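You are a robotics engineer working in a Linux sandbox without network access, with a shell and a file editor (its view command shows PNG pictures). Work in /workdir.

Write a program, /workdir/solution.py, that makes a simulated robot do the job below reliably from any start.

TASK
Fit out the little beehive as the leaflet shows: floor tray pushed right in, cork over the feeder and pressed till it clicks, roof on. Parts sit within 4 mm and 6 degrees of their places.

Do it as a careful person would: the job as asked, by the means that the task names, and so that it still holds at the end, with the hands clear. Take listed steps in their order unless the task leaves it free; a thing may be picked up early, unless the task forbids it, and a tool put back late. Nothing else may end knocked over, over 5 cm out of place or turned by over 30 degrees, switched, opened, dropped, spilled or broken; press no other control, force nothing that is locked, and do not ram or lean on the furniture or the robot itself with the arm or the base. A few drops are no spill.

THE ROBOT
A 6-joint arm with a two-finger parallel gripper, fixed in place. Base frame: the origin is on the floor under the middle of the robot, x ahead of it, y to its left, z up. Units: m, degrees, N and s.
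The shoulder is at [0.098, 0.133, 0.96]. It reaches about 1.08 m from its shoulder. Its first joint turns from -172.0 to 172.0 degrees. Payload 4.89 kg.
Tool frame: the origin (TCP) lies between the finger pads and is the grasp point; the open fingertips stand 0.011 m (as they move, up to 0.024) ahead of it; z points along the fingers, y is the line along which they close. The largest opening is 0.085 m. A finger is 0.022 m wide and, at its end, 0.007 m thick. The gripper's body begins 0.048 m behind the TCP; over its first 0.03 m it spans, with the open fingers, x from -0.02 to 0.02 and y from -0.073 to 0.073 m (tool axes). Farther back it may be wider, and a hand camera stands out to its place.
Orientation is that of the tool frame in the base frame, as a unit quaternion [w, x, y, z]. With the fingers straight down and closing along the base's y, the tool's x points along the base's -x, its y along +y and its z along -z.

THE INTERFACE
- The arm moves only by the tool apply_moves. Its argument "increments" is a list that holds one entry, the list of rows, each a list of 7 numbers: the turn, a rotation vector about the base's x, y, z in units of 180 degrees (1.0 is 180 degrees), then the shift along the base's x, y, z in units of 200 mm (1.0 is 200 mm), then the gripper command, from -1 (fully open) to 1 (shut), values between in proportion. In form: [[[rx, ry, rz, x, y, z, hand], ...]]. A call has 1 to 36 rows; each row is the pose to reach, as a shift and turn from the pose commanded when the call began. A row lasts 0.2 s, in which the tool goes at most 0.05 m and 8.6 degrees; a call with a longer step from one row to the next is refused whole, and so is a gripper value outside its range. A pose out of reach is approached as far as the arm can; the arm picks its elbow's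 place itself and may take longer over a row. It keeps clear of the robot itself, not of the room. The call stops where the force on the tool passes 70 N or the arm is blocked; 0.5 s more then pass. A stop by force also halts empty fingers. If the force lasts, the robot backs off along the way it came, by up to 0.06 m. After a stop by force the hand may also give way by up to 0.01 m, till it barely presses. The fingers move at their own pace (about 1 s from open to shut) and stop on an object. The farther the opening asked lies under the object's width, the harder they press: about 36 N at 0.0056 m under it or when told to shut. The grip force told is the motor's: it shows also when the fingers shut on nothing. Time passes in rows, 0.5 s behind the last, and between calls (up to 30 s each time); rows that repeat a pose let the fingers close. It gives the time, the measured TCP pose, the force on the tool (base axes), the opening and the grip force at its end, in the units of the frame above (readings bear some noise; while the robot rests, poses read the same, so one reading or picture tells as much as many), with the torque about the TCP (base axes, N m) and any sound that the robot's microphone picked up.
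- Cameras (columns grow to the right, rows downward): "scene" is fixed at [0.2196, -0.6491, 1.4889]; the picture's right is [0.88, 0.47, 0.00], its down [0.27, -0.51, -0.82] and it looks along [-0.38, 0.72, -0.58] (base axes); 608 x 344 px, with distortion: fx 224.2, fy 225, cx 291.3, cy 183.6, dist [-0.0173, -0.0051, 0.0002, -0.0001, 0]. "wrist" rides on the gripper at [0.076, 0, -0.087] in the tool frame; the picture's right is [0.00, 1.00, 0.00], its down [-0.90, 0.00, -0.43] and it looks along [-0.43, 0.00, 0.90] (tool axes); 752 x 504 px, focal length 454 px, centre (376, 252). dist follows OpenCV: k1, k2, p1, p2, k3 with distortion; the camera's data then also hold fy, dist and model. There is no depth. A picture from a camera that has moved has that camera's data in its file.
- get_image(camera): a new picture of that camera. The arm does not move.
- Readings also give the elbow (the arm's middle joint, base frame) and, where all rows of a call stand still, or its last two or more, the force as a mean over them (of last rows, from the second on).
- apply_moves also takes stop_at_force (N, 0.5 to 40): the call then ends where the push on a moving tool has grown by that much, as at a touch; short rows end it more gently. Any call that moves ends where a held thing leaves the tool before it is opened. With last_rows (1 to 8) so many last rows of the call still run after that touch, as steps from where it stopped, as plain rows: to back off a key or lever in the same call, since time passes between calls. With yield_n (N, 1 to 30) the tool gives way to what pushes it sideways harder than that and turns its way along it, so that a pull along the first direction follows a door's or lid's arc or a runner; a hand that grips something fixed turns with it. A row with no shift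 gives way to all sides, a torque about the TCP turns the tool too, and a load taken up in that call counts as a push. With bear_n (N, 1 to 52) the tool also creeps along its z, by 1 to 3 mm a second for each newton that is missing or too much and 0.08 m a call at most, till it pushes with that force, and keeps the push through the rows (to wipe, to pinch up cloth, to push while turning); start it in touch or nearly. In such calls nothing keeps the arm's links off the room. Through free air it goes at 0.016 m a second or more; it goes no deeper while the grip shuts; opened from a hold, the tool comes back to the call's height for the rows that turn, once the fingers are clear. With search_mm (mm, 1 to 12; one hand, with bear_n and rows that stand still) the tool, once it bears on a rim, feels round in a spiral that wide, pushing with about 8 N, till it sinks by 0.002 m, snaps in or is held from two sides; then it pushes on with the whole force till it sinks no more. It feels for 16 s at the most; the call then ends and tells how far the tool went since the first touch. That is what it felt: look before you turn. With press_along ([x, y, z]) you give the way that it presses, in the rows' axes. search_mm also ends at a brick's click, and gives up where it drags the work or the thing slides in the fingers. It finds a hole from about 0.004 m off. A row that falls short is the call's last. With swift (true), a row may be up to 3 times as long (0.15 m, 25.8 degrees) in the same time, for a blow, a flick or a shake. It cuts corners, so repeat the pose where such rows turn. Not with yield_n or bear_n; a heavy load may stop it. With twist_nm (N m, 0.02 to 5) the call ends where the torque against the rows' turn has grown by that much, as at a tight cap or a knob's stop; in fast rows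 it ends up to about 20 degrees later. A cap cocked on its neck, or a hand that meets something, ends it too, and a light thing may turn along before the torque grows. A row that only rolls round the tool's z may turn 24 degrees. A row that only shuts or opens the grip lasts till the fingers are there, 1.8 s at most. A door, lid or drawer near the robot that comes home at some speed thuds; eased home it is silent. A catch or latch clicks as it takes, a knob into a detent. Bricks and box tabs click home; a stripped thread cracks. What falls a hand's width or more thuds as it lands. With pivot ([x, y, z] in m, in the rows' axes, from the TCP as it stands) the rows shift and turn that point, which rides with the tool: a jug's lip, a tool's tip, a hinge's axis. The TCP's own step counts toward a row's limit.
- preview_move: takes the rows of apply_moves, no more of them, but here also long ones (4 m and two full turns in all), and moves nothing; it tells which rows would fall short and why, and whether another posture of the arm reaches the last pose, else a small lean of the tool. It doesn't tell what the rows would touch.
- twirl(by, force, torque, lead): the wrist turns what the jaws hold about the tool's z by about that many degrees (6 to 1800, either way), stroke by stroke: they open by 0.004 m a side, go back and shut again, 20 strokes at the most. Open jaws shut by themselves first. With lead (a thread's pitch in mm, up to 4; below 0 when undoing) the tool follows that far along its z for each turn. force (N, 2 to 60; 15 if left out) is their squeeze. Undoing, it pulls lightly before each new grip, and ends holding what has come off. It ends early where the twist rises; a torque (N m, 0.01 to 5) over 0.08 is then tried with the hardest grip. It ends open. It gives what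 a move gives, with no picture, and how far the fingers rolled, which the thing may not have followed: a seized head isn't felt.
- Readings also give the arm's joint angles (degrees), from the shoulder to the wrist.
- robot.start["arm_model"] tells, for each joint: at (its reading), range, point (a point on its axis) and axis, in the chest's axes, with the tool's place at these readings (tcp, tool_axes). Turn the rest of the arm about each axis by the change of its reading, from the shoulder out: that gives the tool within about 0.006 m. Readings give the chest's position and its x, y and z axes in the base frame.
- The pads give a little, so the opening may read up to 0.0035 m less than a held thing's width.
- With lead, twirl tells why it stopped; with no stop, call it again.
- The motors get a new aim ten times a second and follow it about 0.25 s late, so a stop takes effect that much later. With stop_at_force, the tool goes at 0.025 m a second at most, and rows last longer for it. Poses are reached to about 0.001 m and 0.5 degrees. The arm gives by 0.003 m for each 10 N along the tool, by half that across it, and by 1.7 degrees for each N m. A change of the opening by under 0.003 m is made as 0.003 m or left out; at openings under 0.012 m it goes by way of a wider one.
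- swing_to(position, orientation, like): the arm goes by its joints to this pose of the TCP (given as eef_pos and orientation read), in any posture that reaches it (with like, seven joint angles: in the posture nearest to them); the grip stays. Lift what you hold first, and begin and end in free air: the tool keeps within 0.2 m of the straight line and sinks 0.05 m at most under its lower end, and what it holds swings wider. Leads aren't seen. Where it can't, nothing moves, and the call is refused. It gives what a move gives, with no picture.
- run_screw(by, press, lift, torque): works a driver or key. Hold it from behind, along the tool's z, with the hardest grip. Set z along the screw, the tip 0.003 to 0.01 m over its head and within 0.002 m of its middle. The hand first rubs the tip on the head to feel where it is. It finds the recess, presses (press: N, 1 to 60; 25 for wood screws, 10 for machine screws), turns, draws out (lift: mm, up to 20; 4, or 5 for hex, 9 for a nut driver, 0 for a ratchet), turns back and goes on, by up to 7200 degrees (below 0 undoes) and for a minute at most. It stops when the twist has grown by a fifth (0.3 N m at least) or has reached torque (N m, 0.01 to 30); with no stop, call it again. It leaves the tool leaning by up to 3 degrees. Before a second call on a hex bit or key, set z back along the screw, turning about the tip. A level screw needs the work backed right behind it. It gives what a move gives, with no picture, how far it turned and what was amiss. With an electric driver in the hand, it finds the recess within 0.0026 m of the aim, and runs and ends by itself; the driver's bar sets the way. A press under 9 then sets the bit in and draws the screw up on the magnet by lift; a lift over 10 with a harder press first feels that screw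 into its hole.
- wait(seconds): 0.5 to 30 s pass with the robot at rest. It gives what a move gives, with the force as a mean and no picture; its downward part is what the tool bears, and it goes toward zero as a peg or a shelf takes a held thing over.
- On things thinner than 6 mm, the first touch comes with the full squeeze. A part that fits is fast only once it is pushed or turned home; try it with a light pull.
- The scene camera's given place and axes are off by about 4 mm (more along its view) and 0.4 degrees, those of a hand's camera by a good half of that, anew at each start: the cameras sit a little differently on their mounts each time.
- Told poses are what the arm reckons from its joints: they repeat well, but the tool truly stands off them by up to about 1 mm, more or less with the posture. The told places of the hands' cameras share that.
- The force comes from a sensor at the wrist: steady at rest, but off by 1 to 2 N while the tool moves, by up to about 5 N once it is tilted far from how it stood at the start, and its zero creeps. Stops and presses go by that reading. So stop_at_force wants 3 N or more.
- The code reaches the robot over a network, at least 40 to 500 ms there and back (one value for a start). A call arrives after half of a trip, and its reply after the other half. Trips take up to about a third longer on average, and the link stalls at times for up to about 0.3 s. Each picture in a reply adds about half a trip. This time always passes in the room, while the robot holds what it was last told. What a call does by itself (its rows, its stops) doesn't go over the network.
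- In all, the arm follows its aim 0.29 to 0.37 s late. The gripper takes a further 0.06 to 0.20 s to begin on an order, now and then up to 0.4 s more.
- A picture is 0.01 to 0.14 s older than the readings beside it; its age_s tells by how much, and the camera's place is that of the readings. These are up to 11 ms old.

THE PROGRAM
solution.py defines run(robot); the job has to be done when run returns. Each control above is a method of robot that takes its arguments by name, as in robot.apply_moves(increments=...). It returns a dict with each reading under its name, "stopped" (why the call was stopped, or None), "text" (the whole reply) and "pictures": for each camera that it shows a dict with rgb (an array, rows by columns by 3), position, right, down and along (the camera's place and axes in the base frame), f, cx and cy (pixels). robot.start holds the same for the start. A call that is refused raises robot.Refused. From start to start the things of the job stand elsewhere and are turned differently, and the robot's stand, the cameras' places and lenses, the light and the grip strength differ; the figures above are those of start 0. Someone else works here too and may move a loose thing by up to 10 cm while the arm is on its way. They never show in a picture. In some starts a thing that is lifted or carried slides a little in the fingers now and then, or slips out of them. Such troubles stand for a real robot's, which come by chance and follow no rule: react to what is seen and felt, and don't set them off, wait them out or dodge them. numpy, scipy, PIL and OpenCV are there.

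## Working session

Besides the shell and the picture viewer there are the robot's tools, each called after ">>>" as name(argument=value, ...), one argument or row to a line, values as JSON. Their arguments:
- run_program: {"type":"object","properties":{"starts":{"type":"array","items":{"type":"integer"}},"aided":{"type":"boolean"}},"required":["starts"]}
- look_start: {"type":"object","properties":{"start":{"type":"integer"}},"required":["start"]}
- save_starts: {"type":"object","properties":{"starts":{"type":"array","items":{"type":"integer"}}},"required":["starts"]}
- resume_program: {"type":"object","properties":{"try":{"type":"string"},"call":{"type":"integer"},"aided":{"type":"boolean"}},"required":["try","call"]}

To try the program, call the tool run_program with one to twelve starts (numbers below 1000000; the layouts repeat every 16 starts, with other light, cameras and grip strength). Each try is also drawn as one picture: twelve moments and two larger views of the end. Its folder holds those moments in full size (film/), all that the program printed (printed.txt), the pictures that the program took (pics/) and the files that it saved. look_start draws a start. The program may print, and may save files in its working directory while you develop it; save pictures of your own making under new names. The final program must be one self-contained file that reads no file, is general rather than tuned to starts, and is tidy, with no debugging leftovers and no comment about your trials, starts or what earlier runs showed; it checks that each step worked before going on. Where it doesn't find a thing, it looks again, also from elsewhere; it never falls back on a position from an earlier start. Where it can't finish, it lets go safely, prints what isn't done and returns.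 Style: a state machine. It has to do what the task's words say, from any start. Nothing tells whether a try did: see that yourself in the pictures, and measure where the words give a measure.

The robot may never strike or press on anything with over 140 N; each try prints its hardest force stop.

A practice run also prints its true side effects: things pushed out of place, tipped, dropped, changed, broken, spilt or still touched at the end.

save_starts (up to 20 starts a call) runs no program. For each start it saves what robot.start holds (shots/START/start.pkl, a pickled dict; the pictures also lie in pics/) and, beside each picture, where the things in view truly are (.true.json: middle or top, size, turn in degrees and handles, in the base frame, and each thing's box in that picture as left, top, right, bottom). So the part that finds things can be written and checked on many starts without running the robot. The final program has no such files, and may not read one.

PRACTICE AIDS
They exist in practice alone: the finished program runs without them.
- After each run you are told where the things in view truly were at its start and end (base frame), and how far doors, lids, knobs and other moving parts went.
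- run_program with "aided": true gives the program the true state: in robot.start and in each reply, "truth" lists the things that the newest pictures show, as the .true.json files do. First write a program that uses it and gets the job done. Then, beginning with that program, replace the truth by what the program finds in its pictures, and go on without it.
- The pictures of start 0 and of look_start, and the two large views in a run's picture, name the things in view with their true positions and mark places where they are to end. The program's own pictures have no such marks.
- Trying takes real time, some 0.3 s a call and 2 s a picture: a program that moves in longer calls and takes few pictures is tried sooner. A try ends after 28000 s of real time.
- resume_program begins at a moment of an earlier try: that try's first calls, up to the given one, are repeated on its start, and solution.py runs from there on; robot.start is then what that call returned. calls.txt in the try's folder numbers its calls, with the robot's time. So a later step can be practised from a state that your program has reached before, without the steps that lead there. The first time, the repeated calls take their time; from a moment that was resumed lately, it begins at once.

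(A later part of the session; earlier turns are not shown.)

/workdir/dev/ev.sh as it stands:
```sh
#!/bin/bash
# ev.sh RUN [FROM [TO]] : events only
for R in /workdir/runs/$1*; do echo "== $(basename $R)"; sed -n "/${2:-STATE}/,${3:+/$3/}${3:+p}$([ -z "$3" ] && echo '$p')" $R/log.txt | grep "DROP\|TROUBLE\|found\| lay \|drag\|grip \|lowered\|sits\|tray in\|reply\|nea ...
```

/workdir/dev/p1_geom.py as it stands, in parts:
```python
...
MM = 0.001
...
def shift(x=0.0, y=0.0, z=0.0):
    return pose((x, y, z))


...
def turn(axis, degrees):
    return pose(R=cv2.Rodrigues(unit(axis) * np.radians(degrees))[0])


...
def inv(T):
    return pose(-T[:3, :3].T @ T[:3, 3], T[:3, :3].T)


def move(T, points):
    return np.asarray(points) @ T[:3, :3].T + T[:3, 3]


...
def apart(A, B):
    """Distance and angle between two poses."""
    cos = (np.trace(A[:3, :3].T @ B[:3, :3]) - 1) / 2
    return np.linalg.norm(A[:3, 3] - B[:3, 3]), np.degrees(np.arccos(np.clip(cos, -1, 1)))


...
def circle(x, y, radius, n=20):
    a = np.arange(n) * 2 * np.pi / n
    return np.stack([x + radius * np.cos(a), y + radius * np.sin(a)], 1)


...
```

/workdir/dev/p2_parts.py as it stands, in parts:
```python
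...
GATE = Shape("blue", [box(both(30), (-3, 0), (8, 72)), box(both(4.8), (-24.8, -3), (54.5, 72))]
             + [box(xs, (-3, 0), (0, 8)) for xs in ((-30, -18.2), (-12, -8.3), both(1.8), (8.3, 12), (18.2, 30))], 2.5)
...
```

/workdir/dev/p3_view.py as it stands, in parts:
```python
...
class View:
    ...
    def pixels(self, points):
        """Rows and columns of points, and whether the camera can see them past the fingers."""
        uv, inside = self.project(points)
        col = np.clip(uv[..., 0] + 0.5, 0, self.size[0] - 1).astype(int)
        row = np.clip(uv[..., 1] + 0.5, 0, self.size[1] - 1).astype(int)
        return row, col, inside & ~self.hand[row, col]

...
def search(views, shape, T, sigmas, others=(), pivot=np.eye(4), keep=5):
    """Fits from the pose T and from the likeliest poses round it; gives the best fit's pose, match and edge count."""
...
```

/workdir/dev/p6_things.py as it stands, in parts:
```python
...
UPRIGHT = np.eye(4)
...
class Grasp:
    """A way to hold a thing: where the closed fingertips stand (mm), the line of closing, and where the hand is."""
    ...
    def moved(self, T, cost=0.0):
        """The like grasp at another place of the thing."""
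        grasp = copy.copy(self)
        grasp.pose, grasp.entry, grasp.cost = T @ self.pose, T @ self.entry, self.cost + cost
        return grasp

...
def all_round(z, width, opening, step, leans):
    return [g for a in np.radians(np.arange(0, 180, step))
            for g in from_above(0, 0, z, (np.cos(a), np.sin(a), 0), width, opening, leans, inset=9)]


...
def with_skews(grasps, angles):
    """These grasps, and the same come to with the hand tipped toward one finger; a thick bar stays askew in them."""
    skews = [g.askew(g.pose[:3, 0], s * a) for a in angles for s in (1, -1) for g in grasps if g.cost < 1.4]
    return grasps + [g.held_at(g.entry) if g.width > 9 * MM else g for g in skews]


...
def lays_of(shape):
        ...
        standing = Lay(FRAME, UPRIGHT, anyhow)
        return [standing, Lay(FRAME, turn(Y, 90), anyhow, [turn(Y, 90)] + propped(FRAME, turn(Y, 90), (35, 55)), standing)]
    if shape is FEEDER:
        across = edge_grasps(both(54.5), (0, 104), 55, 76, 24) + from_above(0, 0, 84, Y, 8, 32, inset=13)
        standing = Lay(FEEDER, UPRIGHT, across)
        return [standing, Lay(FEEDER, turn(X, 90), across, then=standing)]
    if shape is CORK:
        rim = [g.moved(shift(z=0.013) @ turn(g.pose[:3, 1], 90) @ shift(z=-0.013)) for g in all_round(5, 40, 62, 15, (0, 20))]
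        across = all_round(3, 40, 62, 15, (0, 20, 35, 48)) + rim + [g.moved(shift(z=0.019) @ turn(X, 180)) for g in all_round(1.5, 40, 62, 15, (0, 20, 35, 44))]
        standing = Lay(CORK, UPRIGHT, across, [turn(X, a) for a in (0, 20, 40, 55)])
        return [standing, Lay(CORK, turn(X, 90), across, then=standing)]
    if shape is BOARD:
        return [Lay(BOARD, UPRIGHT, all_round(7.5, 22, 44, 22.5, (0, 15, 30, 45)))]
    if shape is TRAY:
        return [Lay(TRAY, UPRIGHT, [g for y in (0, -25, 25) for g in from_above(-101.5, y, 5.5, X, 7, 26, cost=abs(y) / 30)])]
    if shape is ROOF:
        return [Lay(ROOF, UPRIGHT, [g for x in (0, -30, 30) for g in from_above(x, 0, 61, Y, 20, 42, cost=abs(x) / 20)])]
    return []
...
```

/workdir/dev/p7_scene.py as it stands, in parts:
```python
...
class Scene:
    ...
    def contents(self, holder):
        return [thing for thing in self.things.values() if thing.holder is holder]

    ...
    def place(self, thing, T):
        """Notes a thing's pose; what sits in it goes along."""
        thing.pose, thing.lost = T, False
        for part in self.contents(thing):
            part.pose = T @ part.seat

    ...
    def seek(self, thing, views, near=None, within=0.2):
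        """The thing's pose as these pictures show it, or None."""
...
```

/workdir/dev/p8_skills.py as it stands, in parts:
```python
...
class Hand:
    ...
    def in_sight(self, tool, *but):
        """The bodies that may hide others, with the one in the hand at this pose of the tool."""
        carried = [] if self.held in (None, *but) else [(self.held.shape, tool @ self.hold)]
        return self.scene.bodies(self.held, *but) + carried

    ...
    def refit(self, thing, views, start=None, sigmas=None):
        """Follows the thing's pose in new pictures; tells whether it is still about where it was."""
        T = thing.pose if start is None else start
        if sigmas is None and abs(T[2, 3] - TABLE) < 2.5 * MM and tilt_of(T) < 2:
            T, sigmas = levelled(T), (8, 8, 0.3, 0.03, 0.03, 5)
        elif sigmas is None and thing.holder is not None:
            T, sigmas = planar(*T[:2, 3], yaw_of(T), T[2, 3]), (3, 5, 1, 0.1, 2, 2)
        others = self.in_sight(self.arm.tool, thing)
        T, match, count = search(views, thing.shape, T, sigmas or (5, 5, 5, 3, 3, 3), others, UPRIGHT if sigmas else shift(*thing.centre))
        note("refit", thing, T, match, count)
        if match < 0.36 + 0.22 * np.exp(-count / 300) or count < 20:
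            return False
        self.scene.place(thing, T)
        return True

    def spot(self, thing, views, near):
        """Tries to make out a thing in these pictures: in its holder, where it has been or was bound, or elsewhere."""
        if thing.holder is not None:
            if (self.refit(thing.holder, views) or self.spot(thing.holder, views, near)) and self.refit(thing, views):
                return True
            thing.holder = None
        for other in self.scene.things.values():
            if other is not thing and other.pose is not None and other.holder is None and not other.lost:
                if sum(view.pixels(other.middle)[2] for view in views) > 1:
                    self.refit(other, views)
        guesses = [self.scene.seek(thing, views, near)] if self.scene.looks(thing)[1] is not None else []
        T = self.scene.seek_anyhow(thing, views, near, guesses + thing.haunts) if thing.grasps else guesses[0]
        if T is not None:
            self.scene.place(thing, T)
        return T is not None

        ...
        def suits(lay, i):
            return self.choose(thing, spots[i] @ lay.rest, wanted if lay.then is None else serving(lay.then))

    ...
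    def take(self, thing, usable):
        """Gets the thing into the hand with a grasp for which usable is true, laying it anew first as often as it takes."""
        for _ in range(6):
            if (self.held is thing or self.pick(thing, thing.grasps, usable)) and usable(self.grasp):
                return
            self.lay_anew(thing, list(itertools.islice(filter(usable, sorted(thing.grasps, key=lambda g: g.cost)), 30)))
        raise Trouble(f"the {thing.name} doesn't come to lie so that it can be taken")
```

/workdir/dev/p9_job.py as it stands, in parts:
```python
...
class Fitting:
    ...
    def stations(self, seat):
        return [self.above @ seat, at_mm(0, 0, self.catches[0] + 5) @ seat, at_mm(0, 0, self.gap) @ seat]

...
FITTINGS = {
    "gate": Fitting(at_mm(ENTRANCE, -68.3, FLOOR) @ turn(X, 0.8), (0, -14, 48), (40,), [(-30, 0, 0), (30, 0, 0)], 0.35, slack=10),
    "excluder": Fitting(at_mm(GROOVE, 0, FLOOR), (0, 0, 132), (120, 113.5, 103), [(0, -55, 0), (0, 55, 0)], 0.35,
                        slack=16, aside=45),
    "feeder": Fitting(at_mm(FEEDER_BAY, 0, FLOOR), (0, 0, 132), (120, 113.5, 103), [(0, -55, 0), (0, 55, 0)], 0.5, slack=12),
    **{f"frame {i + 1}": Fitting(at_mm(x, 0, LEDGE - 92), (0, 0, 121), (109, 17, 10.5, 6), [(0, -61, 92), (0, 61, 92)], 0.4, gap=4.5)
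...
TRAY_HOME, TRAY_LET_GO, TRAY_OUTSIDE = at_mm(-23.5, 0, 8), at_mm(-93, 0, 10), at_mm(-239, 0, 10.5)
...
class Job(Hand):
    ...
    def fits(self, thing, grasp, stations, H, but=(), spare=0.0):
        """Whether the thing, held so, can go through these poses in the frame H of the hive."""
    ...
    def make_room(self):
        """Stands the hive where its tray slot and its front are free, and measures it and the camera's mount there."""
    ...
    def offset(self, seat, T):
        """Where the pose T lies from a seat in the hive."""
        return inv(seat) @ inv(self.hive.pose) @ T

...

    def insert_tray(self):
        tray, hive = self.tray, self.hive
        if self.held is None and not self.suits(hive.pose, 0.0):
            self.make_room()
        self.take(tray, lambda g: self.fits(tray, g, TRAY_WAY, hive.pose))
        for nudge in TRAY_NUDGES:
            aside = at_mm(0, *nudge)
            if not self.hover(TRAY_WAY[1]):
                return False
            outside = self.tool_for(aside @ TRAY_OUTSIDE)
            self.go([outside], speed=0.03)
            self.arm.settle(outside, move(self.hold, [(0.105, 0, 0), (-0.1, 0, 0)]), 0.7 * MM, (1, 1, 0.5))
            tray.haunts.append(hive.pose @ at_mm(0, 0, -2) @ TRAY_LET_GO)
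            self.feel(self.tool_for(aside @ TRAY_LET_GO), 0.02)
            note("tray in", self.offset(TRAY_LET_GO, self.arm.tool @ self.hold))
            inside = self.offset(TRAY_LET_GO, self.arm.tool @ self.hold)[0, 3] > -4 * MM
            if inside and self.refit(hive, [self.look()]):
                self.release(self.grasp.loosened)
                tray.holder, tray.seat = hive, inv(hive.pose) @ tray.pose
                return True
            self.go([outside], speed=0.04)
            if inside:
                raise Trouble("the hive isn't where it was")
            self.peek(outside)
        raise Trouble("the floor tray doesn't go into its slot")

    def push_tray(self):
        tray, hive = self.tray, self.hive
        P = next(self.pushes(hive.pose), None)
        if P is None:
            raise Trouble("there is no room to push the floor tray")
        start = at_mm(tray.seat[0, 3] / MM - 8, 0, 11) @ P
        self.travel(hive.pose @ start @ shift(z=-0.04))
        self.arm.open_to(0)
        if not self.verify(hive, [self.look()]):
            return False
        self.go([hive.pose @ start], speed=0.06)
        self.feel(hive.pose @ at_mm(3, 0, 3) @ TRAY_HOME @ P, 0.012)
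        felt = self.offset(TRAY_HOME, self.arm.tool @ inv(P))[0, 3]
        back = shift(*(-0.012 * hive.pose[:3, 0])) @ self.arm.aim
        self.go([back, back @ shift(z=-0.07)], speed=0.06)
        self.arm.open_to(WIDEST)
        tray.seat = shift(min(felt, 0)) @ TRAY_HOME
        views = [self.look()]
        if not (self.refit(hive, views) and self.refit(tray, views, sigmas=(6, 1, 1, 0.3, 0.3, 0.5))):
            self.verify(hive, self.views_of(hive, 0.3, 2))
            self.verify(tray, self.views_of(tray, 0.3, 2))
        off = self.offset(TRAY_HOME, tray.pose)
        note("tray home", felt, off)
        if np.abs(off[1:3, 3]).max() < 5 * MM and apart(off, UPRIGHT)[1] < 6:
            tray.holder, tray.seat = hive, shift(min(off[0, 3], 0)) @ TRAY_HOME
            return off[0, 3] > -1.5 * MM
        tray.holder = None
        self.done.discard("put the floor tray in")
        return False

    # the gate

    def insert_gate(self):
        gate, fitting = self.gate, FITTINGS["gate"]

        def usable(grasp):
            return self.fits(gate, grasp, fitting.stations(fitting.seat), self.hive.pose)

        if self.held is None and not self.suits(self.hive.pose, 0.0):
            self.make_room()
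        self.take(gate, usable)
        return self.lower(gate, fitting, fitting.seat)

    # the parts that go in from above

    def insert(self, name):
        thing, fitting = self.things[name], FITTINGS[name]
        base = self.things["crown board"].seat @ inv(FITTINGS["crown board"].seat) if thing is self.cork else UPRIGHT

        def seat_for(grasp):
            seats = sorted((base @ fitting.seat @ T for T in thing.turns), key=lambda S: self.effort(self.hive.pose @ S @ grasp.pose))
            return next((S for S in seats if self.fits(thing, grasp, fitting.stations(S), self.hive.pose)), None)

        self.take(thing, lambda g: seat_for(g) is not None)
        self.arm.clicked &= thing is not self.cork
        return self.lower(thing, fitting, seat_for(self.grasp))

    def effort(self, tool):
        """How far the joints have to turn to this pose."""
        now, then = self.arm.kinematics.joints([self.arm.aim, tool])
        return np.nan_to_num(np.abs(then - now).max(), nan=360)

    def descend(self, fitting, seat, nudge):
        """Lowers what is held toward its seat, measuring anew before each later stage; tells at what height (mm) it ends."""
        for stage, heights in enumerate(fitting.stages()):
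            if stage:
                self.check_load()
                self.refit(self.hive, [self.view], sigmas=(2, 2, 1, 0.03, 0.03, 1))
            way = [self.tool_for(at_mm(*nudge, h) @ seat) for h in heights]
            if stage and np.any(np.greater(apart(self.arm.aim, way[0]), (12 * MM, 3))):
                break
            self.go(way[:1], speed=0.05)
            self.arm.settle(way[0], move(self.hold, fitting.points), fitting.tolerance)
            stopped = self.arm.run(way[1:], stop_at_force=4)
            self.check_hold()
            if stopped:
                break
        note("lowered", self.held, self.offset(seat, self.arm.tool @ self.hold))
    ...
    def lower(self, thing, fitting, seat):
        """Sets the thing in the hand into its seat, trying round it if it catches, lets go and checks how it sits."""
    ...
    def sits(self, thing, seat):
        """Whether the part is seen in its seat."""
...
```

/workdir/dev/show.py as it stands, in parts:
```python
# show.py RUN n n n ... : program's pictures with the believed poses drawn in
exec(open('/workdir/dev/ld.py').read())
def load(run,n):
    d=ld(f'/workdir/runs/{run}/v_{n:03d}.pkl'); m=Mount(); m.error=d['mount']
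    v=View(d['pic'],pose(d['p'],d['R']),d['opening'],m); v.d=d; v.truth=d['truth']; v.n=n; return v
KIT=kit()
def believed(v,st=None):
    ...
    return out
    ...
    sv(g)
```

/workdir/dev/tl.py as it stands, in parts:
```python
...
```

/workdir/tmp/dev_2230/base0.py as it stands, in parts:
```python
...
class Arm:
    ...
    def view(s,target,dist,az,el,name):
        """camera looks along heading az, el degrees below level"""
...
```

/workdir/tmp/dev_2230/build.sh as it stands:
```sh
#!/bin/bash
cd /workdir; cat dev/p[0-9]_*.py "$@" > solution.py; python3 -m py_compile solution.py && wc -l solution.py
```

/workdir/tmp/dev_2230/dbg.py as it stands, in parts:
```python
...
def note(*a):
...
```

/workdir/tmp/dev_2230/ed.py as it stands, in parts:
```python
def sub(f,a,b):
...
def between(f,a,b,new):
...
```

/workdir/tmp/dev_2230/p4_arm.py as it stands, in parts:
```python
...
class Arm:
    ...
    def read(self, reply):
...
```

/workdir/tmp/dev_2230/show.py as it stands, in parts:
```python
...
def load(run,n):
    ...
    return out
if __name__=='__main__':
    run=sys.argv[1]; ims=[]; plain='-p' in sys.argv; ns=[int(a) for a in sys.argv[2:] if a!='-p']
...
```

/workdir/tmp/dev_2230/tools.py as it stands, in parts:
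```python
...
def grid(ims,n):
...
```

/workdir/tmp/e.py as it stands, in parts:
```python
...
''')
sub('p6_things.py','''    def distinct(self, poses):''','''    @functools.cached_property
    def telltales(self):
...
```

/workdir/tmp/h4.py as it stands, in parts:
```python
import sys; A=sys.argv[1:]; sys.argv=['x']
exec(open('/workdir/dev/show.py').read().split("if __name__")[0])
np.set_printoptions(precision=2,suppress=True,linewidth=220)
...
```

```bash
cd /workdir; python3 - <<'E'
exec(open('/workdir/dev/show.py').read().split("if __name__")[0])
ims=[]
for run,n in (('032_start81',31),('032_start81',173),('032_start81',182),('032_start82',189),('032_start85',175),('032_start92',112)):
    v=load(run,n); im=v.rgb.copy(); cv2.putText(im,run[9:]+' '+str(n),(5,22),0,0.8,(255,255,255),2); ims.append(im)
g=grid(ims,3); sv(cv2.resize(g,None,fx=1510/g.shape[1],fy=1510/g.shape[1],interpolation=cv2.INTER_AREA))
E
python3 dev/tl.py 032_start81 cork 160 250; python3 dev/tl.py 032_start81 "gate holder"; grep -A3 "^7[78] " runs/032_start92/replies.txt | cut -c1-400 | head -12; grep -A8 "grip gate" runs/032_start92/log.txt | head -12 | cut -c1-140
```

```text
160 cork [1065 -104  750   36    0] 
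167 cork [1066 -104  775   36    1] held
168 cork [962 -26 760 135  90] 
0 gate holder [958 -74 753  45   0] 
176 gate holder [1008 -123  753   45    0] 
197 gate holder [1025 -151  753   29    0] 
77 time: 178.7
eef_pos: [0.6484, 0.006, 0.9094]
orientation: [0.038, -0.24, 0.97, 0.009]
force: [-0.1, -0.3, -1.0]
--
78 time: 180.1
eef_pos: [0.6484, 0.006, 0.9094]
orientation: [0.038, -0.24, 0.97, 0.009]
force: [-0.2, -0.4, -1.2]
#74 v24 t170 grip gate 0.06 39.9 [-0.29 -0.17  0.09]
#74 v24 t170 draw out [-11.6 -11.6 36.5|0.0 0.0 0.0]
#76 v25 t174 hold gate 0.7927 125 [-0.2 -0.7 -0.7|0.3 -0.5 -0.1]
#76 v25 t174 lay gate [349.0 373.6 740.0|-16.6 4.5 -29.8] [352.0 378.8 740.0|-87.8 23.5 -23.5]
#78 v25 t179    reply  [-0.1 -0.3 -1. ] {'heard': 'thud, thud, thud'}
#79 v25 t180    reply  [-0.2 -0.4 -1.2] {'heard': 'thud'}
#80 v25 t182 DROP gate 26 30 [697.4 31.3 879.1|59.7 -36.4 -54.4]
#80 v25 t182 TROUBLE the gate slipped out of the fingers
#81 v25 t186 STATE put the gate in
```

View /workdir/tmp/o.png

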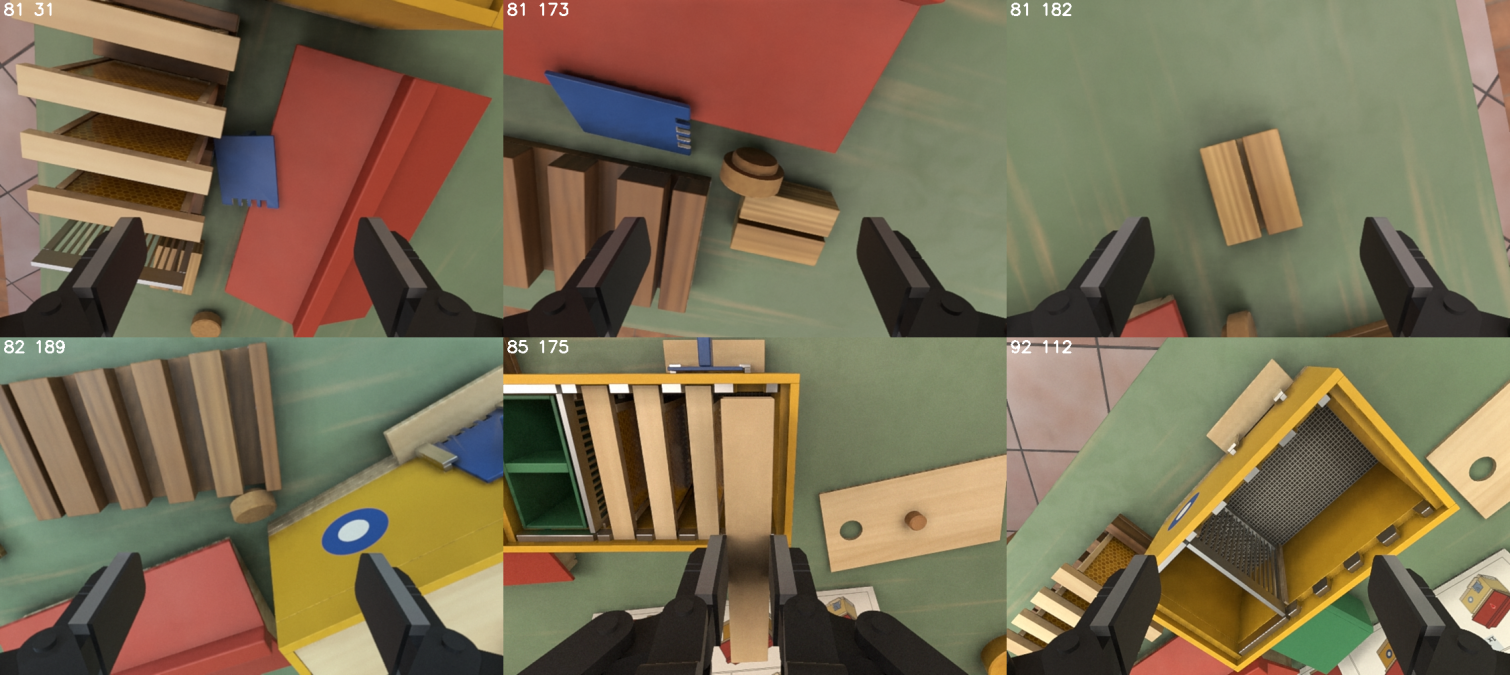

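```bash
cd /workdir; dev/ev.sh 032_start85 "DROP frame_4" "RESULT put the crown" | cut -c1-120; dev/ev.sh 032_start86 "DROP frame_2" "RESULT put the frame 2" | head -5;  dev/ev.sh 032_start92 "DROP feeder" | grep -v anyhow | cut -c1-120 | head -42
```

```text
== 032_start85
#375 v123 t995 DROP frame_4 124 128 [778.5 112.3 907.1|0.2 0.0 -46.8]
#375 v123 t995 TROUBLE the frame 4 slipped out of the fingers
#389 v129 t1038 found frame 4 [753.8 133.4 881.7|-39.7 -72.9 -49.0]
#400 v133 t1082 grip frame 4 0.02 27.7 [-0.88  0.29  0.94]
#414 v137 t1112 lowered frame 4 [-0.5 0.5 11.4|0.4 0.0 0.1]
#424 v139 t1129 lowered frame 4 [-0.2 0.0 92.5|0.0 0.2 -0.1]
#433 v141 t1144 lowered frame 4 [-0.5 1.1 92.1|0.2 0.4 -0.2]
#443 v144 t1165 lowered frame 4 [-1.2 -1.0 11.9|0.0 0.2 0.1]
#445 v144 t1169    reply stopped in row 1: the held thing left the tool; the commanded pose is now the measured one [0.2
#445 v144 t1169 TROUBLE the frame 4 slipped out of the fingers
#462 v151 t1225 found frame 4 [713.7 200.1 889.2|-31.0 -86.1 -38.4]
#473 v155 t1274 grip frame 4 0.0099 27.5 [-0.09 -0.68  1.33]
#475 v156 t1277 lay frame 4 [460.0 260.0 740.0|0.0 0.0 90.0] [460.0 260.0 740.0|0.0 0.0 90.0]
#491 v160 t1319 grip frame 4 0.0181 27.4 [-0.32 -0.2   0.44]
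#503 v162 t1339    reply stopped in row 15: the held thing left the tool; the commanded pose is now the measured one [-0
#503 v162 t1339 TROUBLE the frame 4 slipped out of the fingers
#519 v169 t1400 found frame 4 [638.0 269.2 788.8|1.6 4.1 -49.3]
#530 v173 t1447 grip frame 4 0.0181 28.3 [ 0.04 -0.41  0.85]
#540 v175 t1463    reply stopped in row 2: the held thing left the tool; the commanded pose is now the measured one [-0.
#542 v175 t1470 TROUBLE the frame 4 slipped out of the fingers
#543 v175 t1474 TROUBLE the crown board can't be taken
#549 v177 t1515 TROUBLE the crown board can't be taken
#554 v179 t1554 TROUBLE the crown board can't be taken
#559 v181 t1594 TROUBLE the crown board can't be taken
== 032_start86
#263 v82 t719 DROP frame_2 83 87 [626.6 37.7 851.6|-0.0 -0.1 -34.8]
#263 v82 t719 TROUBLE the frame 2 slipped out of the fingers
#273 v86 t740 anyhow frame 2 0.237 [495.3 337.0 887.6|94.8 7.8 93.4] 0.3764 75 -0.01686 -0.002894
#293 v96 t788 anyhow frame 2 0.3136 [526.8 830.4 751.8|7.4 93.4 -11.3] 0.2162 850 0.2142 -0.006103
== 032_start92
#249 v99 t694 DROP feeder 100 104 [677.1 455.3 887.2|-0.5 -0.1 148.6]
#249 v99 t694 TROUBLE the feeder slipped out of the fingers
#265 v106 t745 found feeder [835.0 356.8 767.0|-108.8 31.5 108.6]
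#269 v108 t776 TROUBLE the feeder can't be taken
#274 v110 t791 TROUBLE the feeder can't be taken
#279 v112 t806 TROUBLE the feeder can't be taken
#287 v114 t826 grip frame 1 0.018 40.8 [-0.37 -0.51  0.37]
#299 v117 t852 lowered frame 1 [-0.3 0.4 4.9|0.1 0.1 0.2]
#302 v118 t855 sits frame 1 True [0.1 -0.1 1.5|0.0 0.0 0.2]
#309 v120 t866 grip frame 2 0.018 40.8 [-1.26 -0.13  0.14]
#315 v121 t878 DROP frame_2 122 126 [586.5 331.3 913.3|0.2 0.1 -43.1]
#315 v121 t878 TROUBLE the frame 2 slipped out of the fingers
#331 v128 t931 found frame 2 [585.8 331.5 777.6|0.3 0.7 -42.7]
#342 v132 t974 grip frame 2 0 31.1 [-0.46 -0.62  2.55]
#344 v132 t978 TROUBLE the fingers missed the frame 2
#360 v139 t1031 found frame 2 [586.5 331.5 777.4|0.5 1.0 -42.9]
#371 v143 t1074 grip frame 2 0 33.1 [-0.43 -1.38  3.5 ]
#373 v143 t1078 TROUBLE the fingers missed the frame 2
#389 v150 t1134 found frame 2 [586.2 331.8 777.4|0.3 0.9 -42.9]
#400 v154 t1182 grip frame 2 0 31.9 [ 0.57 -0.62  1.97]
#402 v154 t1186 TROUBLE the fingers missed the frame 2
#409 v156 t1199 grip frame 3 0.018 41.1 [-0.41  0.15 -0.12]
#420 v159 t1225 lowered frame 3 [0.0 -0.5 4.7|-0.3 0.0 0.2]
#423 v160 t1229 sits frame 3 True [0.2 -0.5 2.0|0.0 0.0 0.1]
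#430 v162 t1241 grip frame 4 0.018 40.8 [-0.29 -0.32 -0.01]
#434 v163 t1251    reply  [ 0.1 -0.7  0.1] {'heard': 'thud'}
#436 v163 t1254 DROP frame_4 164 168 [690.9 326.9 913.4|0.1 -0.1 -50.7]
#436 v163 t1254 TROUBLE the frame 4 slipped out of the fingers
#452 v170 t1317 found frame 4 [744.4 404.0 806.2|-123.2 -10.4 -120.0]
#463 v174 t1370 grip frame 4 0.01 40.5 [-0.79  2.02  2.11]
#465 v175 t1374 lay frame 4 [250.0 680.0 740.0|0.0 0.0 -60.0] [250.0 680.0 740.0|0.0 0.0 -60.0]
#482 v179 t1428 grip frame 4 0.018 41.2 [-0.67 -0.32  0.41]
#492 v182 t1451 lowered frame 4 [0.5 0.2 4.7|-0.1 -0.0 -0.1]
#495 v183 t1455 sits frame 4 True [0.4 1.5 2.5|-0.3 0.1 0.1]
#495 v183 t1455 TROUBLE the crown board can't be taken
#501 v185 t1498 TROUBLE the crown board can't be taken
#506 v187 t1538 TROUBLE the crown board can't be taken
#511 v189 t1577 TROUBLE the crown board can't be taken
```

```bash
cd /workdir; grep -A8 "^#331" runs/032_start92/log.txt | grep -v "refit [hrgc]" | cut -c1-150 | tail -12; python3 dev/tl.py 032_start92 "comb" 121 135; grep "grasp frame\|grip frame 2" runs/032_start92/log.txt | cut -c1-130 | head
```

```text
#331 v128 t931 refit feeder [0.0 0.0 -0.1|0.0 -0.1 0.1] 0.5927 660
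#331 v128 t931 anyhow frame 2 0.8225 [585.8 331.5 777.6|0.3 0.7 -42.7] 0.5916 1407 0.4945 0.0004877
#331 v128 t931 proof 0.8225 [585.8 331.5 777.6|0.3 0.7 -42.7] 0.5916 1407 0.4945 0.0004877
#331 v128 t931 found frame 2 [585.8 331.5 777.6|0.3 0.7 -42.7]
#335 v130 t962 grasp frame 2 [0.0 0.0 118.4|127.3 -127.3 0.0] 0.175 [ 0.001 -0.001  0.09 ]
#338 v131 t967 refit frame 2 [0.4 -1.9 3.0|-0.5 -0.1 0.1] 0.9099 88
#339 v131 t970 settle 0 [0.355 0.232 0.068]
#340 v132 t970 near 0.9078 88
#342 v132 t974 grip frame 2 0 31.1 [-0.46 -0.62  2.55]
#344 v132 t978 TROUBLE the fingers missed the frame 2
#345 v132 t981 STATE put the frame 2 in
121 comb frame [614 307 827 -43   0] held
121 comb frame [719 122 833 -45   0] held
121 comb frame [749  93 798 -45   0] held
121 comb frame [779  63 798 -45   0] held
122 comb frame [587 331 827 -43   0] 
#280 v112 t814 grasp frame 1 [0.0 0.0 114.9|127.3 -127.3 0.0] 0.0875 [ 0.   -0.    0.09]
#302 v118 t855 grasp frame 2 [0.0 0.0 111.4|127.3 -127.3 0.0] 0 [ 0.   -0.    0.09]
#309 v120 t866 grip frame 2 0.018 40.8 [-1.26 -0.13  0.14]
#335 v130 t962 grasp frame 2 [0.0 0.0 118.4|127.3 -127.3 0.0] 0.175 [ 0.001 -0.001  0.09 ]
#342 v132 t974 grip frame 2 0 31.1 [-0.46 -0.62  2.55]
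#364 v141 t1062 grasp frame 2 [0.0 0.0 118.4|127.3 -127.3 0.0] 0.175 [ 0.001 -0.001  0.09 ]
#371 v143 t1074 grip frame 2 0 33.1 [-0.43 -1.38  3.5 ]
#393 v152 t1170 grasp frame 2 [0.0 0.0 118.4|127.3 -127.3 0.0] 0.175 [ 0.001 -0.001  0.09 ]
#400 v154 t1182 grip frame 2 0 31.9 [ 0.57 -0.62  1.97]
#403 v154 t1189 grasp frame 3 [0.0 0.0 111.4|127.3 -127.3 0.0] 0 [-0.   -0.    0.09]
```

```bash
cd /workdir; python3 - <<'E'
import sys; sys.path.insert(0,'/workdir/dev')
from ed import *
sub('p8_skills.py','''        others = self.in_sight(self.arm.tool, thing)
        T, match, count = search(views, thing.shape, T, sigmas or (5, 5, 5, 3, 3, 3), others, UPRIGHT if sigmas else shift(*thing.centre))
''','''        pivot = UPRIGHT if sigmas else inv(T) @ shift(*move(T, thing.centre))
        sigmas = sigmas or (5, 5, 5 if len(views) > 1 or thing.shape is GATE else 0.15, 3, 3, 3)
        T, match, count = search(views, thing.shape, T, sigmas, self.in_sight(self.arm.tool, thing), pivot)
''')
sub('p8_skills.py','''            if other is not thing and other.pose is not None and other.holder is None and not other.lost:
                if sum(view.pixels(other.middle)[2] for view in views) > 1:
                    self.refit(other, views)
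''','''            if other is not thing and other.pose is not None and other.holder is None and not other.lost:
                if sum(view.pixels(other.middle)[2] for view in views) > 1 and not self.refit(other, views) and not other.grasps:
                    T = self.scene.seek(other, views, other.middle)
                    self.scene.place(other, other.pose if T is None else T)
''')
between('p9_job.py','    # the gate\n','    def effort(','''    # the parts that go in from above

    def insert_gate(self):
        if self.held is None and not self.suits(self.hive.pose, 0.0):
            self.make_room()
        return self.insert("gate")

    def insert(self, name):
        """Takes a part and sets it into the first free seat for its kind, unless it has come to lie in one."""
        thing, hive = self.things[name], self.hive
        base = self.things["crown board"].seat @ inv(FITTINGS["crown board"].seat) if thing is self.cork else UPRIGHT
        taken = [t.seat for t in self.scene.contents(hive) if t.shape is thing.shape and t is not thing]
        free = [f for n, f in FITTINGS.items() if self.things[n].shape is thing.shape and all(apart(f.seat, S)[0] > 0.01 for S in taken)]
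        fitting = free[0]

        def seat_for(grasp):
            seats = sorted((base @ fitting.seat @ T for T in thing.turns), key=lambda S: self.effort(hive.pose @ S @ grasp.pose))
            return next((S for S in seats if self.fits(thing, grasp, fitting.stations(S), hive.pose)), None)

        for seat in (base @ f.seat @ T for f in free for T in thing.turns):
            if self.held is None and np.all(np.less(apart(hive.pose @ seat, thing.pose), (4 * MM, 16))) and self.sits(thing, seat):
                return True
        self.take(thing, lambda g: seat_for(g) is not None)
        self.arm.clicked &= thing is not self.cork
        return self.lower(thing, fitting, seat_for(self.grasp))

''')
sub('p9_job.py','''        tray, hive = self.tray, self.hive
        if self.held is None and not self.suits(hive.pose, 0.0):
''','''        tray, hive = self.tray, self.hive
        if self.held is None and self.in_slot():
            return True
        if self.held is None and not self.suits(hive.pose, 0.0):
''')
sub('p9_job.py','''    def insert_tray(self):
''','''    def in_slot(self):
        """Whether the tray lies in its slot, however far; if so, it goes with the hive from now on."""
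        off = self.offset(TRAY_HOME, self.tray.pose)
        inside = -0.195 < off[0, 3] < 0.005 and np.abs(off[1:3, 3]).max() < 7 * MM and apart(off, UPRIGHT)[1] < 6
        self.tray.holder, self.tray.seat = self.hive if inside else None, shift(min(off[0, 3], 0)) @ TRAY_HOME
        return inside

    def insert_tray(self):
''')
between('p9_job.py','        off = self.offset(TRAY_HOME, tray.pose)\n        note("tray home"','    # the parts that go in','''        note("tray home", felt, self.offset(TRAY_HOME, tray.pose))
        if not self.in_slot():
            self.done.discard("put the floor tray in")
        return tray.holder is hive and tray.seat[0, 3] > TRAY_HOME[0, 3] - 1.5 * MM

''')
sub('p6_things.py','''        across = all_round(3, 40, 62, 15, (0, 20, 35, 48)) + rim + [g.moved(shift(z=0.019) @ turn(X, 180)) for g in all_round(1.5, 40, 62, 15, (0, 20, 35, 44))]
''','''        upturned = [g.moved(shift(z=0.019) @ turn(X, 180)) for g in all_round(1.5, 40, 62, 15, (0, 20, 35, 44))]
        faces = [Grasp((*spoke * 8, 9.5), s * Z, (*spoke, 0), 19, 32, 1) for spoke in circle(0, 0, 1, 24) for s in (1, -1)]
        across = all_round(3, 40, 62, 15, (0, 20, 35, 48)) + rim + upturned + with_skews(faces, (20,))
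''')
E
dev/build.sh dev/dbg.py
```

```text
2331 solution.py
```

>>> run_program(
  starts=[76,77,93,94,95,96,99,104,105,108,109,110],
  aided=true,
)

```text
start 76: the program ran to its end; ended at 659 s after 315 calls; force stops 0; side effects: none; picture: runs/033_start76/film.png
truly, at the start (base frame, m): hive body middle [0.58, 0.308, 0.813], turned -43.0 degrees; floor tray middle [0.393, 0.511, 0.754], turned -36.0 degrees; entrance gate middle [0.674, 0.025, 0.745], turned -62.0 degrees; queen excluder middle [0.81, 0.032, 0.803], turned -45.0 degrees; feeder middle [0.314, 0.706, 0.792], turned -21.0 degrees; comb frame middle [0.689, 0.152, 0.798], turned -45.0 degrees; comb frame middle [0.719, 0.122, 0.798], turned -45.0 degrees; comb frame middle [0.749, 0.093, 0.798], turned -45.0 degrees; comb frame middle [0.779, 0.063, 0.798], turned -45.0 degrees; crown board middle [0.51, 0.618, 0.751], turned -40.0 degrees; hive roof middle [0.919, 0.209, 0.778], turned -49.0 degrees; cork middle [0.928, -0.121, 0.75], turned -112.0 degrees
truly, at the end (base frame, m): hive body middle [0.59, 0.309, 0.813], turned -43.0 degrees; entrance gate middle [0.505, 0.296, 0.802], turned -42.0 degrees; hive roof middle [0.6, 0.319, 0.908], turned -43.0 degrees; leaflet middle [0.895, 0.542, 0.873], turned -47.0 degrees
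The hive is fitted out.

start 77: the program ran to its end; ended at 823 s after 344 calls; force stops 0; side effects: none; picture: runs/033_start77/film.png
truly, at the start (base frame, m): hive body middle [0.557, 0.288, 0.813], turned 65.0 degrees; floor tray middle [0.342, 0.45, 0.754], turned -51.0 degrees; entrance gate middle [0.613, -0.063, 0.745], turned 10.0 degrees; queen excluder middle [0.739, -0.039, 0.803], turned -45.0 degrees; feeder middle [0.241, 0.351, 0.792], turned 56.0 degrees; comb frame middle [0.619, 0.081, 0.798], turned -45.0 degrees; comb frame middle [0.648, 0.052, 0.798], turned -45.0 degrees; comb frame middle [0.678, 0.022, 0.798], turned -45.0 degrees; comb frame middle [0.708, -0.008, 0.798], turned -45.0 degrees; crown board middle [0.44, 0.66, 0.751], turned -53.0 degrees; hive roof middle [0.923, 0.043, 0.778], turned -55.0 degrees; cork middle [0.862, -0.132, 0.75], turned 45.0 degrees; leaflet middle [0.777, 0.48, 0.873], turned -46.0 degrees
truly, at the end (base frame, m): hive body middle [0.556, 0.319, 0.813], turned 79.0 degrees; floor tray middle [0.537, 0.298, 0.762], turned 79.0 degrees; hive roof middle [0.542, 0.322, 0.908], turned -101.0 degrees
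While trying to put the gate in: the fingers missed the gate.
The hive is fitted out.

start 93: the program ran to its end; ended at 768 s after 351 calls; force stops 0; side effects: none; picture: runs/033_start93/film.png
truly, at the start (base frame, m): hive body middle [0.557, 0.288, 0.813], turned 65.0 degrees; floor tray middle [0.342, 0.45, 0.754], turned -51.0 degrees; entrance gate middle [0.613, -0.063, 0.745], turned 10.0 degrees; queen excluder middle [0.739, -0.039, 0.803], turned -45.0 degrees; feeder middle [0.241, 0.351, 0.792], turned 56.0 degrees; comb frame middle [0.619, 0.081, 0.798], turned -45.0 degrees; comb frame middle [0.648, 0.052, 0.798], turned -45.0 degrees; comb frame middle [0.678, 0.022, 0.798], turned -45.0 degrees; comb frame middle [0.708, -0.008, 0.798], turned -45.0 degrees; crown board middle [0.44, 0.66, 0.751], turned -53.0 degrees; hive roof middle [0.923, 0.043, 0.778], turned -55.0 degrees; cork middle [0.862, -0.132, 0.75], turned 45.0 degrees; frame holder middle [0.679, 0.021, 0.754], turned -45.0 degrees
truly, at the end (base frame, m): hive body middle [0.555, 0.317, 0.813], turned 80.0 degrees; floor tray middle [0.536, 0.296, 0.762], turned 80.0 degrees; hive roof middle [0.541, 0.32, 0.908], turned -100.0 degrees
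While trying to put the frame 3 in: the frame 3 slipped out of the fingers.
The hive is fitted out.

start 94: the program ran to its end; ended at 775 s after 350 calls; force stops 0; side effects: none; picture: runs/033_start94/film.png
truly, at the start (base frame, m): hive body middle [0.64, 0.191, 0.813], turned 52.0 degrees; floor tray middle [0.413, 0.349, 0.754], turned -42.0 degrees; entrance gate middle [0.652, -0.091, 0.745], turned -76.0 degrees; queen excluder middle [0.795, -0.095, 0.803], turned -52.0 degrees; feeder middle [0.35, 0.581, 0.792], turned 48.0 degrees; comb frame middle [0.69, 0.039, 0.798], turned -52.0 degrees; comb frame middle [0.716, 0.006, 0.798], turned -52.0 degrees; comb frame middle [0.742, -0.027, 0.798], turned -52.0 degrees; comb frame middle [0.768, -0.06, 0.798], turned -52.0 degrees; crown board middle [0.509, 0.465, 0.751], turned -43.0 degrees; hive roof middle [0.966, 0.019, 0.778], turned -45.0 degrees; cork middle [0.878, -0.273, 0.75], turned 133.0 degrees; frame holder middle [0.743, -0.028, 0.754], turned -52.0 degrees
truly, at the end (base frame, m): hive body middle [0.635, 0.214, 0.813], turned 67.0 degrees; floor tray middle [0.612, 0.198, 0.762], turned 67.0 degrees; hive roof middle [0.622, 0.22, 0.908], turned -114.0 degrees; frame holder middle [0.744, -0.03, 0.754], turned -52.0 degrees; leaflet middle [0.811, 0.421, 0.873], turned -45.0 degrees
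The hive is fitted out.

start 95: the program ran to its end; ended at 795 s after 363 calls; force stops 0; side effects: none; picture: runs/033_start95/film.png
truly, at the start (base frame, m): hive body middle [0.678, 0.178, 0.813], turned 130.0 degrees; floor tray middle [0.47, 0.33, 0.754], turned -105.0 degrees; entrance gate middle [1.032, -0.191, 0.745], turned 63.0 degrees; queen excluder middle [0.877, -0.116, 0.803], turned -42.0 degrees; feeder middle [0.316, 0.456, 0.792], turned -31.0 degrees; comb frame middle [0.751, -0.001, 0.798], turned -42.0 degrees; comb frame middle [0.782, -0.029, 0.798], turned -42.0 degrees; comb frame middle [0.813, -0.058, 0.798], turned -42.0 degrees; comb frame middle [0.844, -0.086, 0.798], turned -42.0 degrees; crown board middle [0.591, 0.493, 0.751], turned -48.0 degrees; hive roof middle [1.103, 0.057, 0.778], turned -137.0 degrees; cork middle [0.953, -0.279, 0.75], turned -34.0 degrees
truly, at the end (base frame, m): hive body middle [0.695, 0.195, 0.813], turned 70.0 degrees; floor tray middle [0.672, 0.178, 0.762], turned 70.0 degrees; hive roof middle [0.681, 0.2, 0.908], turned -110.0 degrees
The hive is fitted out.

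start 96: the program ran to its end; ended at 661 s after 234 calls; force stops 0; side effects: none; picture: runs/033_start96/film.png
truly, at the start (base frame, m): hive body middle [0.678, 0.342, 0.813], turned -145.0 degrees; floor tray middle [0.457, 0.458, 0.754], turned -175.0 degrees; entrance gate middle [1.038, 0.057, 0.745], turned 47.0 degrees; queen excluder middle [0.81, 0.032, 0.803], turned -45.0 degrees; feeder middle [0.298, 0.607, 0.792], turned 149.0 degrees; comb frame middle [0.689, 0.152, 0.798], turned -45.0 degrees; comb frame middle [0.719, 0.122, 0.798], turned -45.0 degrees; comb frame middle [0.749, 0.093, 0.798], turned -45.0 degrees; comb frame middle [0.779, 0.063, 0.798], turned -45.0 degrees; crown board middle [0.528, 0.697, 0.751], turned 134.0 degrees; hive roof middle [0.908, 0.194, 0.778], turned 137.0 degrees; cork middle [0.852, -0.119, 0.75], turned 36.0 degrees
truly, at the end (base frame, m): hive body middle [0.694, 0.374, 0.813], turned 65.0 degrees; floor tray middle [0.67, 0.359, 0.762], turned 65.0 degrees; entrance gate middle [0.732, 0.298, 0.802], turned 65.0 degrees; queen excluder middle [0.887, 0.389, 0.763], turned 47.0 degrees; feeder middle [0.298, 0.607, 0.792], turned 149.0 degrees; comb frame middle [0.69, 0.152, 0.798], turned -45.0 degrees; comb frame middle [0.72, 0.122, 0.798], turned -45.0 degrees; comb frame middle [0.75, 0.092, 0.798], turned -45.0 degrees; comb frame middle [0.779, 0.062, 0.798], turned -45.0 degrees; crown board middle [0.528, 0.697, 0.751], turned 134.0 degrees; hive roof middle [0.907, 0.193, 0.778], turned 137.0 degrees; cork middle [0.852, -0.119, 0.75], turned 36.0 degrees; frame holder middle [0.75, 0.091, 0.754], turned -45.0 degrees; leaflet middle [0.898, 0.567, 0.873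], turned -47.0 degrees
While trying to put the excluder in: the excluder doesn't go in.
While trying to put the excluder in: the excluder can't be taken.
While trying to put the excluder in: the excluder can't be taken.
While trying to put the excluder in: the excluder can't be taken.
While trying to put the excluder in: the excluder can't be taken.
While trying to put the excluder in: the excluder can't be taken.
While trying to put the excluder in: the excluder can't be taken.
Not done: put the excluder in; put the feeder in; put the frame 1 in; put the frame 2 in; put the frame 3 in; put the frame 4 in; put the crown board in; put the cork in; press the cork till it clicks; put the roof on; check the hive.

start 99: the program ran to its end; ended at 688 s after 325 calls; force stops 0; side effects: none; picture: runs/033_start99/film.png
truly, at the start (base frame, m): hive body middle [0.674, 0.097, 0.813], turned -48.0 degrees; floor tray middle [0.445, 0.264, 0.754], turned 74.0 degrees; entrance gate middle [0.984, -0.328, 0.745], turned -30.0 degrees; queen excluder middle [0.865, -0.196, 0.803], turned -47.0 degrees; feeder middle [0.429, 0.542, 0.792], turned -99.0 degrees; comb frame middle [0.749, -0.071, 0.798], turned -47.0 degrees; comb frame middle [0.778, -0.102, 0.798], turned -47.0 degrees; comb frame middle [0.806, -0.133, 0.798], turned -47.0 degrees; comb frame middle [0.835, -0.164, 0.798], turned -47.0 degrees; crown board middle [0.588, 0.409, 0.751], turned -49.0 degrees; hive roof middle [1.046, -0.009, 0.778], turned 45.0 degrees; cork middle [0.871, -0.3, 0.75], turned 108.0 degrees
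truly, at the end (base frame, m): hive body middle [0.674, 0.097, 0.813], turned -48.0 degrees; floor tray middle [0.669, 0.125, 0.762], turned -48.0 degrees; hive roof middle [0.685, 0.106, 0.908], turned 132.0 degrees; leaflet middle [0.949, 0.364, 0.873], turned -56.0 degrees
The hive is fitted out.

start 104: the program ran to its end; ended at 1112 s after 416 calls; force stops 0; side effects: none; picture: runs/033_start104/film.png
truly, at the start (base frame, m): hive body middle [0.512, 0.167, 0.813], turned -130.0 degrees; floor tray middle [0.335, 0.323, 0.754], turned 163.0 degrees; entrance gate middle [0.821, -0.231, 0.751], turned -64.0 degrees; queen excluder middle [0.702, -0.132, 0.803], turned -54.0 degrees; feeder middle [0.214, 0.47, 0.792], turned -51.0 degrees; comb frame middle [0.602, 0.006, 0.798], turned -54.0 degrees; comb frame middle [0.627, -0.028, 0.798], turned -54.0 degrees; comb frame middle [0.651, -0.062, 0.798], turned -54.0 degrees; comb frame middle [0.676, -0.096, 0.798], turned -54.0 degrees; crown board middle [0.48, 0.466, 0.751], turned -40.0 degrees; hive roof middle [0.839, 0.064, 0.778], turned -43.0 degrees; cork middle [0.723, -0.221, 0.75], turned 133.0 degrees; frame holder middle [0.652, -0.063, 0.754], turned -54.0 degrees
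truly, at the end (base frame, m): hive body middle [0.614, 0.25, 0.813], turned 63.0 degrees; floor tray middle [0.59, 0.235, 0.762], turned 63.0 degrees; hive roof middle [0.6, 0.257, 0.908], turned 63.0 degrees; leaflet middle [0.793, 0.449, 0.873], turned -44.0 degrees
While trying to put the floor tray in: the floor tray doesn't go into its slot.
The hive is fitted out.

start 105: the program ran to its end; ended at 757 s after 316 calls; force stops 0; side effects: none; picture: runs/033_start105/film.png
truly, at the start (base frame, m): hive body middle [0.673, 0.188, 0.813], turned 74.0 degrees; floor tray middle [0.4, 0.324, 0.754], turned -79.0 degrees; entrance gate middle [1.047, -0.279, 0.745], turned 134.0 degrees; queen excluder middle [0.838, -0.134, 0.803], turned -42.0 degrees; feeder middle [0.392, 0.581, 0.792], turned -102.0 degrees; comb frame middle [0.71, -0.021, 0.798], turned -42.0 degrees; comb frame middle [0.742, -0.049, 0.798], turned -42.0 degrees; comb frame middle [0.773, -0.077, 0.798], turned -42.0 degrees; comb frame middle [0.805, -0.105, 0.798], turned -42.0 degrees; crown board middle [0.63, 0.507, 0.751], turned 52.0 degrees; hive roof middle [0.951, 0.01, 0.778], turned -41.0 degrees; cork middle [0.77, -0.224, 0.75], turned -168.0 degrees
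truly, at the end (base frame, m): hive body middle [0.673, 0.188, 0.813], turned 74.0 degrees; floor tray middle [0.652, 0.169, 0.762], turned 74.0 degrees; hive roof middle [0.659, 0.191, 0.908], turned -106.0 degrees
The hive is fitted out.

start 108: the program ran to its end; ended at 676 s after 340 calls; force stops 0; side effects: none; picture: runs/033_start108/film.png
truly, at the start (base frame, m): hive body middle [0.58, 0.308, 0.813], turned -43.0 degrees; floor tray middle [0.393, 0.511, 0.754], turned -36.0 degrees; entrance gate middle [0.674, 0.025, 0.745], turned -62.0 degrees; queen excluder middle [0.81, 0.032, 0.803], turned -45.0 degrees; feeder middle [0.314, 0.706, 0.792], turned -21.0 degrees; comb frame middle [0.689, 0.152, 0.798], turned -45.0 degrees; comb frame middle [0.719, 0.122, 0.798], turned -45.0 degrees; comb frame middle [0.749, 0.093, 0.798], turned -45.0 degrees; comb frame middle [0.779, 0.063, 0.798], turned -45.0 degrees; crown board middle [0.51, 0.618, 0.751], turned -40.0 degrees; hive roof middle [0.919, 0.209, 0.778], turned -49.0 degrees; cork middle [0.928, -0.121, 0.75], turned -112.0 degrees
truly, at the end (base frame, m): hive body middle [0.589, 0.309, 0.813], turned -43.0 degrees; floor tray middle [0.581, 0.336, 0.762], turned -43.0 degrees; entrance gate middle [0.504, 0.295, 0.802], turned -43.0 degrees; hive roof middle [0.599, 0.319, 0.908], turned -43.0 degrees; leaflet middle [0.895, 0.542, 0.873], turned -47.0 degrees
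The hive is fitted out.

start 109: the program ran to its end; ended at 1043 s after 502 calls; force stops 0; side effects: none; picture: runs/033_start109/film.png
truly, at the start (base frame, m): hive body middle [0.557, 0.288, 0.813], turned 65.0 degrees; floor tray middle [0.342, 0.45, 0.754], turned -51.0 degrees; entrance gate middle [0.613, -0.063, 0.745], turned 10.0 degrees; queen excluder middle [0.739, -0.039, 0.803], turned -45.0 degrees; feeder middle [0.241, 0.351, 0.792], turned 56.0 degrees; comb frame middle [0.619, 0.081, 0.798], turned -45.0 degrees; comb frame middle [0.648, 0.052, 0.798], turned -45.0 degrees; comb frame middle [0.678, 0.022, 0.798], turned -45.0 degrees; comb frame middle [0.708, -0.008, 0.798], turned -45.0 degrees; crown board middle [0.44, 0.66, 0.751], turned -53.0 degrees; hive roof middle [0.923, 0.043, 0.778], turned -55.0 degrees; cork middle [0.862, -0.132, 0.75], turned 45.0 degrees; frame holder middle [0.679, 0.021, 0.754], turned -45.0 degrees; gate holder middle [0.817, -0.074, 0.753], turned 45.0 degrees
truly, at the end (base frame, m): hive body middle [0.555, 0.317, 0.813], turned 80.0 degrees; floor tray middle [0.535, 0.296, 0.762], turned 80.0 degrees; hive roof middle [0.541, 0.32, 0.908], turned -100.0 degrees
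While trying to put the frame 4 in: the frame 4 slipped out of the fingers.
While trying to put the roof on: the roof doesn't go in.
The hive is fitted out.

start 110: the program ran to its end; ended at 777 s after 351 calls; force stops 0; side effects: none; picture: runs/033_start110/film.png
truly, at the start (base frame, m): hive body middle [0.64, 0.191, 0.813], turned 52.0 degrees; floor tray middle [0.413, 0.349, 0.754], turned -42.0 degrees; entrance gate middle [0.651, -0.091, 0.745], turned -76.0 degrees; queen excluder middle [0.795, -0.095, 0.803], turned -52.0 degrees; feeder middle [0.35, 0.581, 0.792], turned 48.0 degrees; comb frame middle [0.69, 0.039, 0.798], turned -52.0 degrees; comb frame middle [0.716, 0.006, 0.798], turned -52.0 degrees; comb frame middle [0.742, -0.027, 0.798], turned -52.0 degrees; comb frame middle [0.768, -0.06, 0.798], turned -52.0 degrees; crown board middle [0.509, 0.465, 0.751], turned -43.0 degrees; hive roof middle [0.966, 0.019, 0.778], turned -45.0 degrees; cork middle [0.878, -0.274, 0.75], turned 133.0 degrees; leaflet middle [0.811, 0.421, 0.873], turned -45.0 degrees
truly, at the end (base frame, m): hive body middle [0.636, 0.214, 0.813], turned 67.0 degrees; floor tray middle [0.612, 0.198, 0.762], turned 67.0 degrees; hive roof middle [0.621, 0.22, 0.908], turned -113.0 degrees; frame holder middle [0.744, -0.029, 0.754], turned -52.0 degrees; leaflet middle [0.811, 0.421, 0.873], turned -45.0 degrees
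The hive is fitted out.
```

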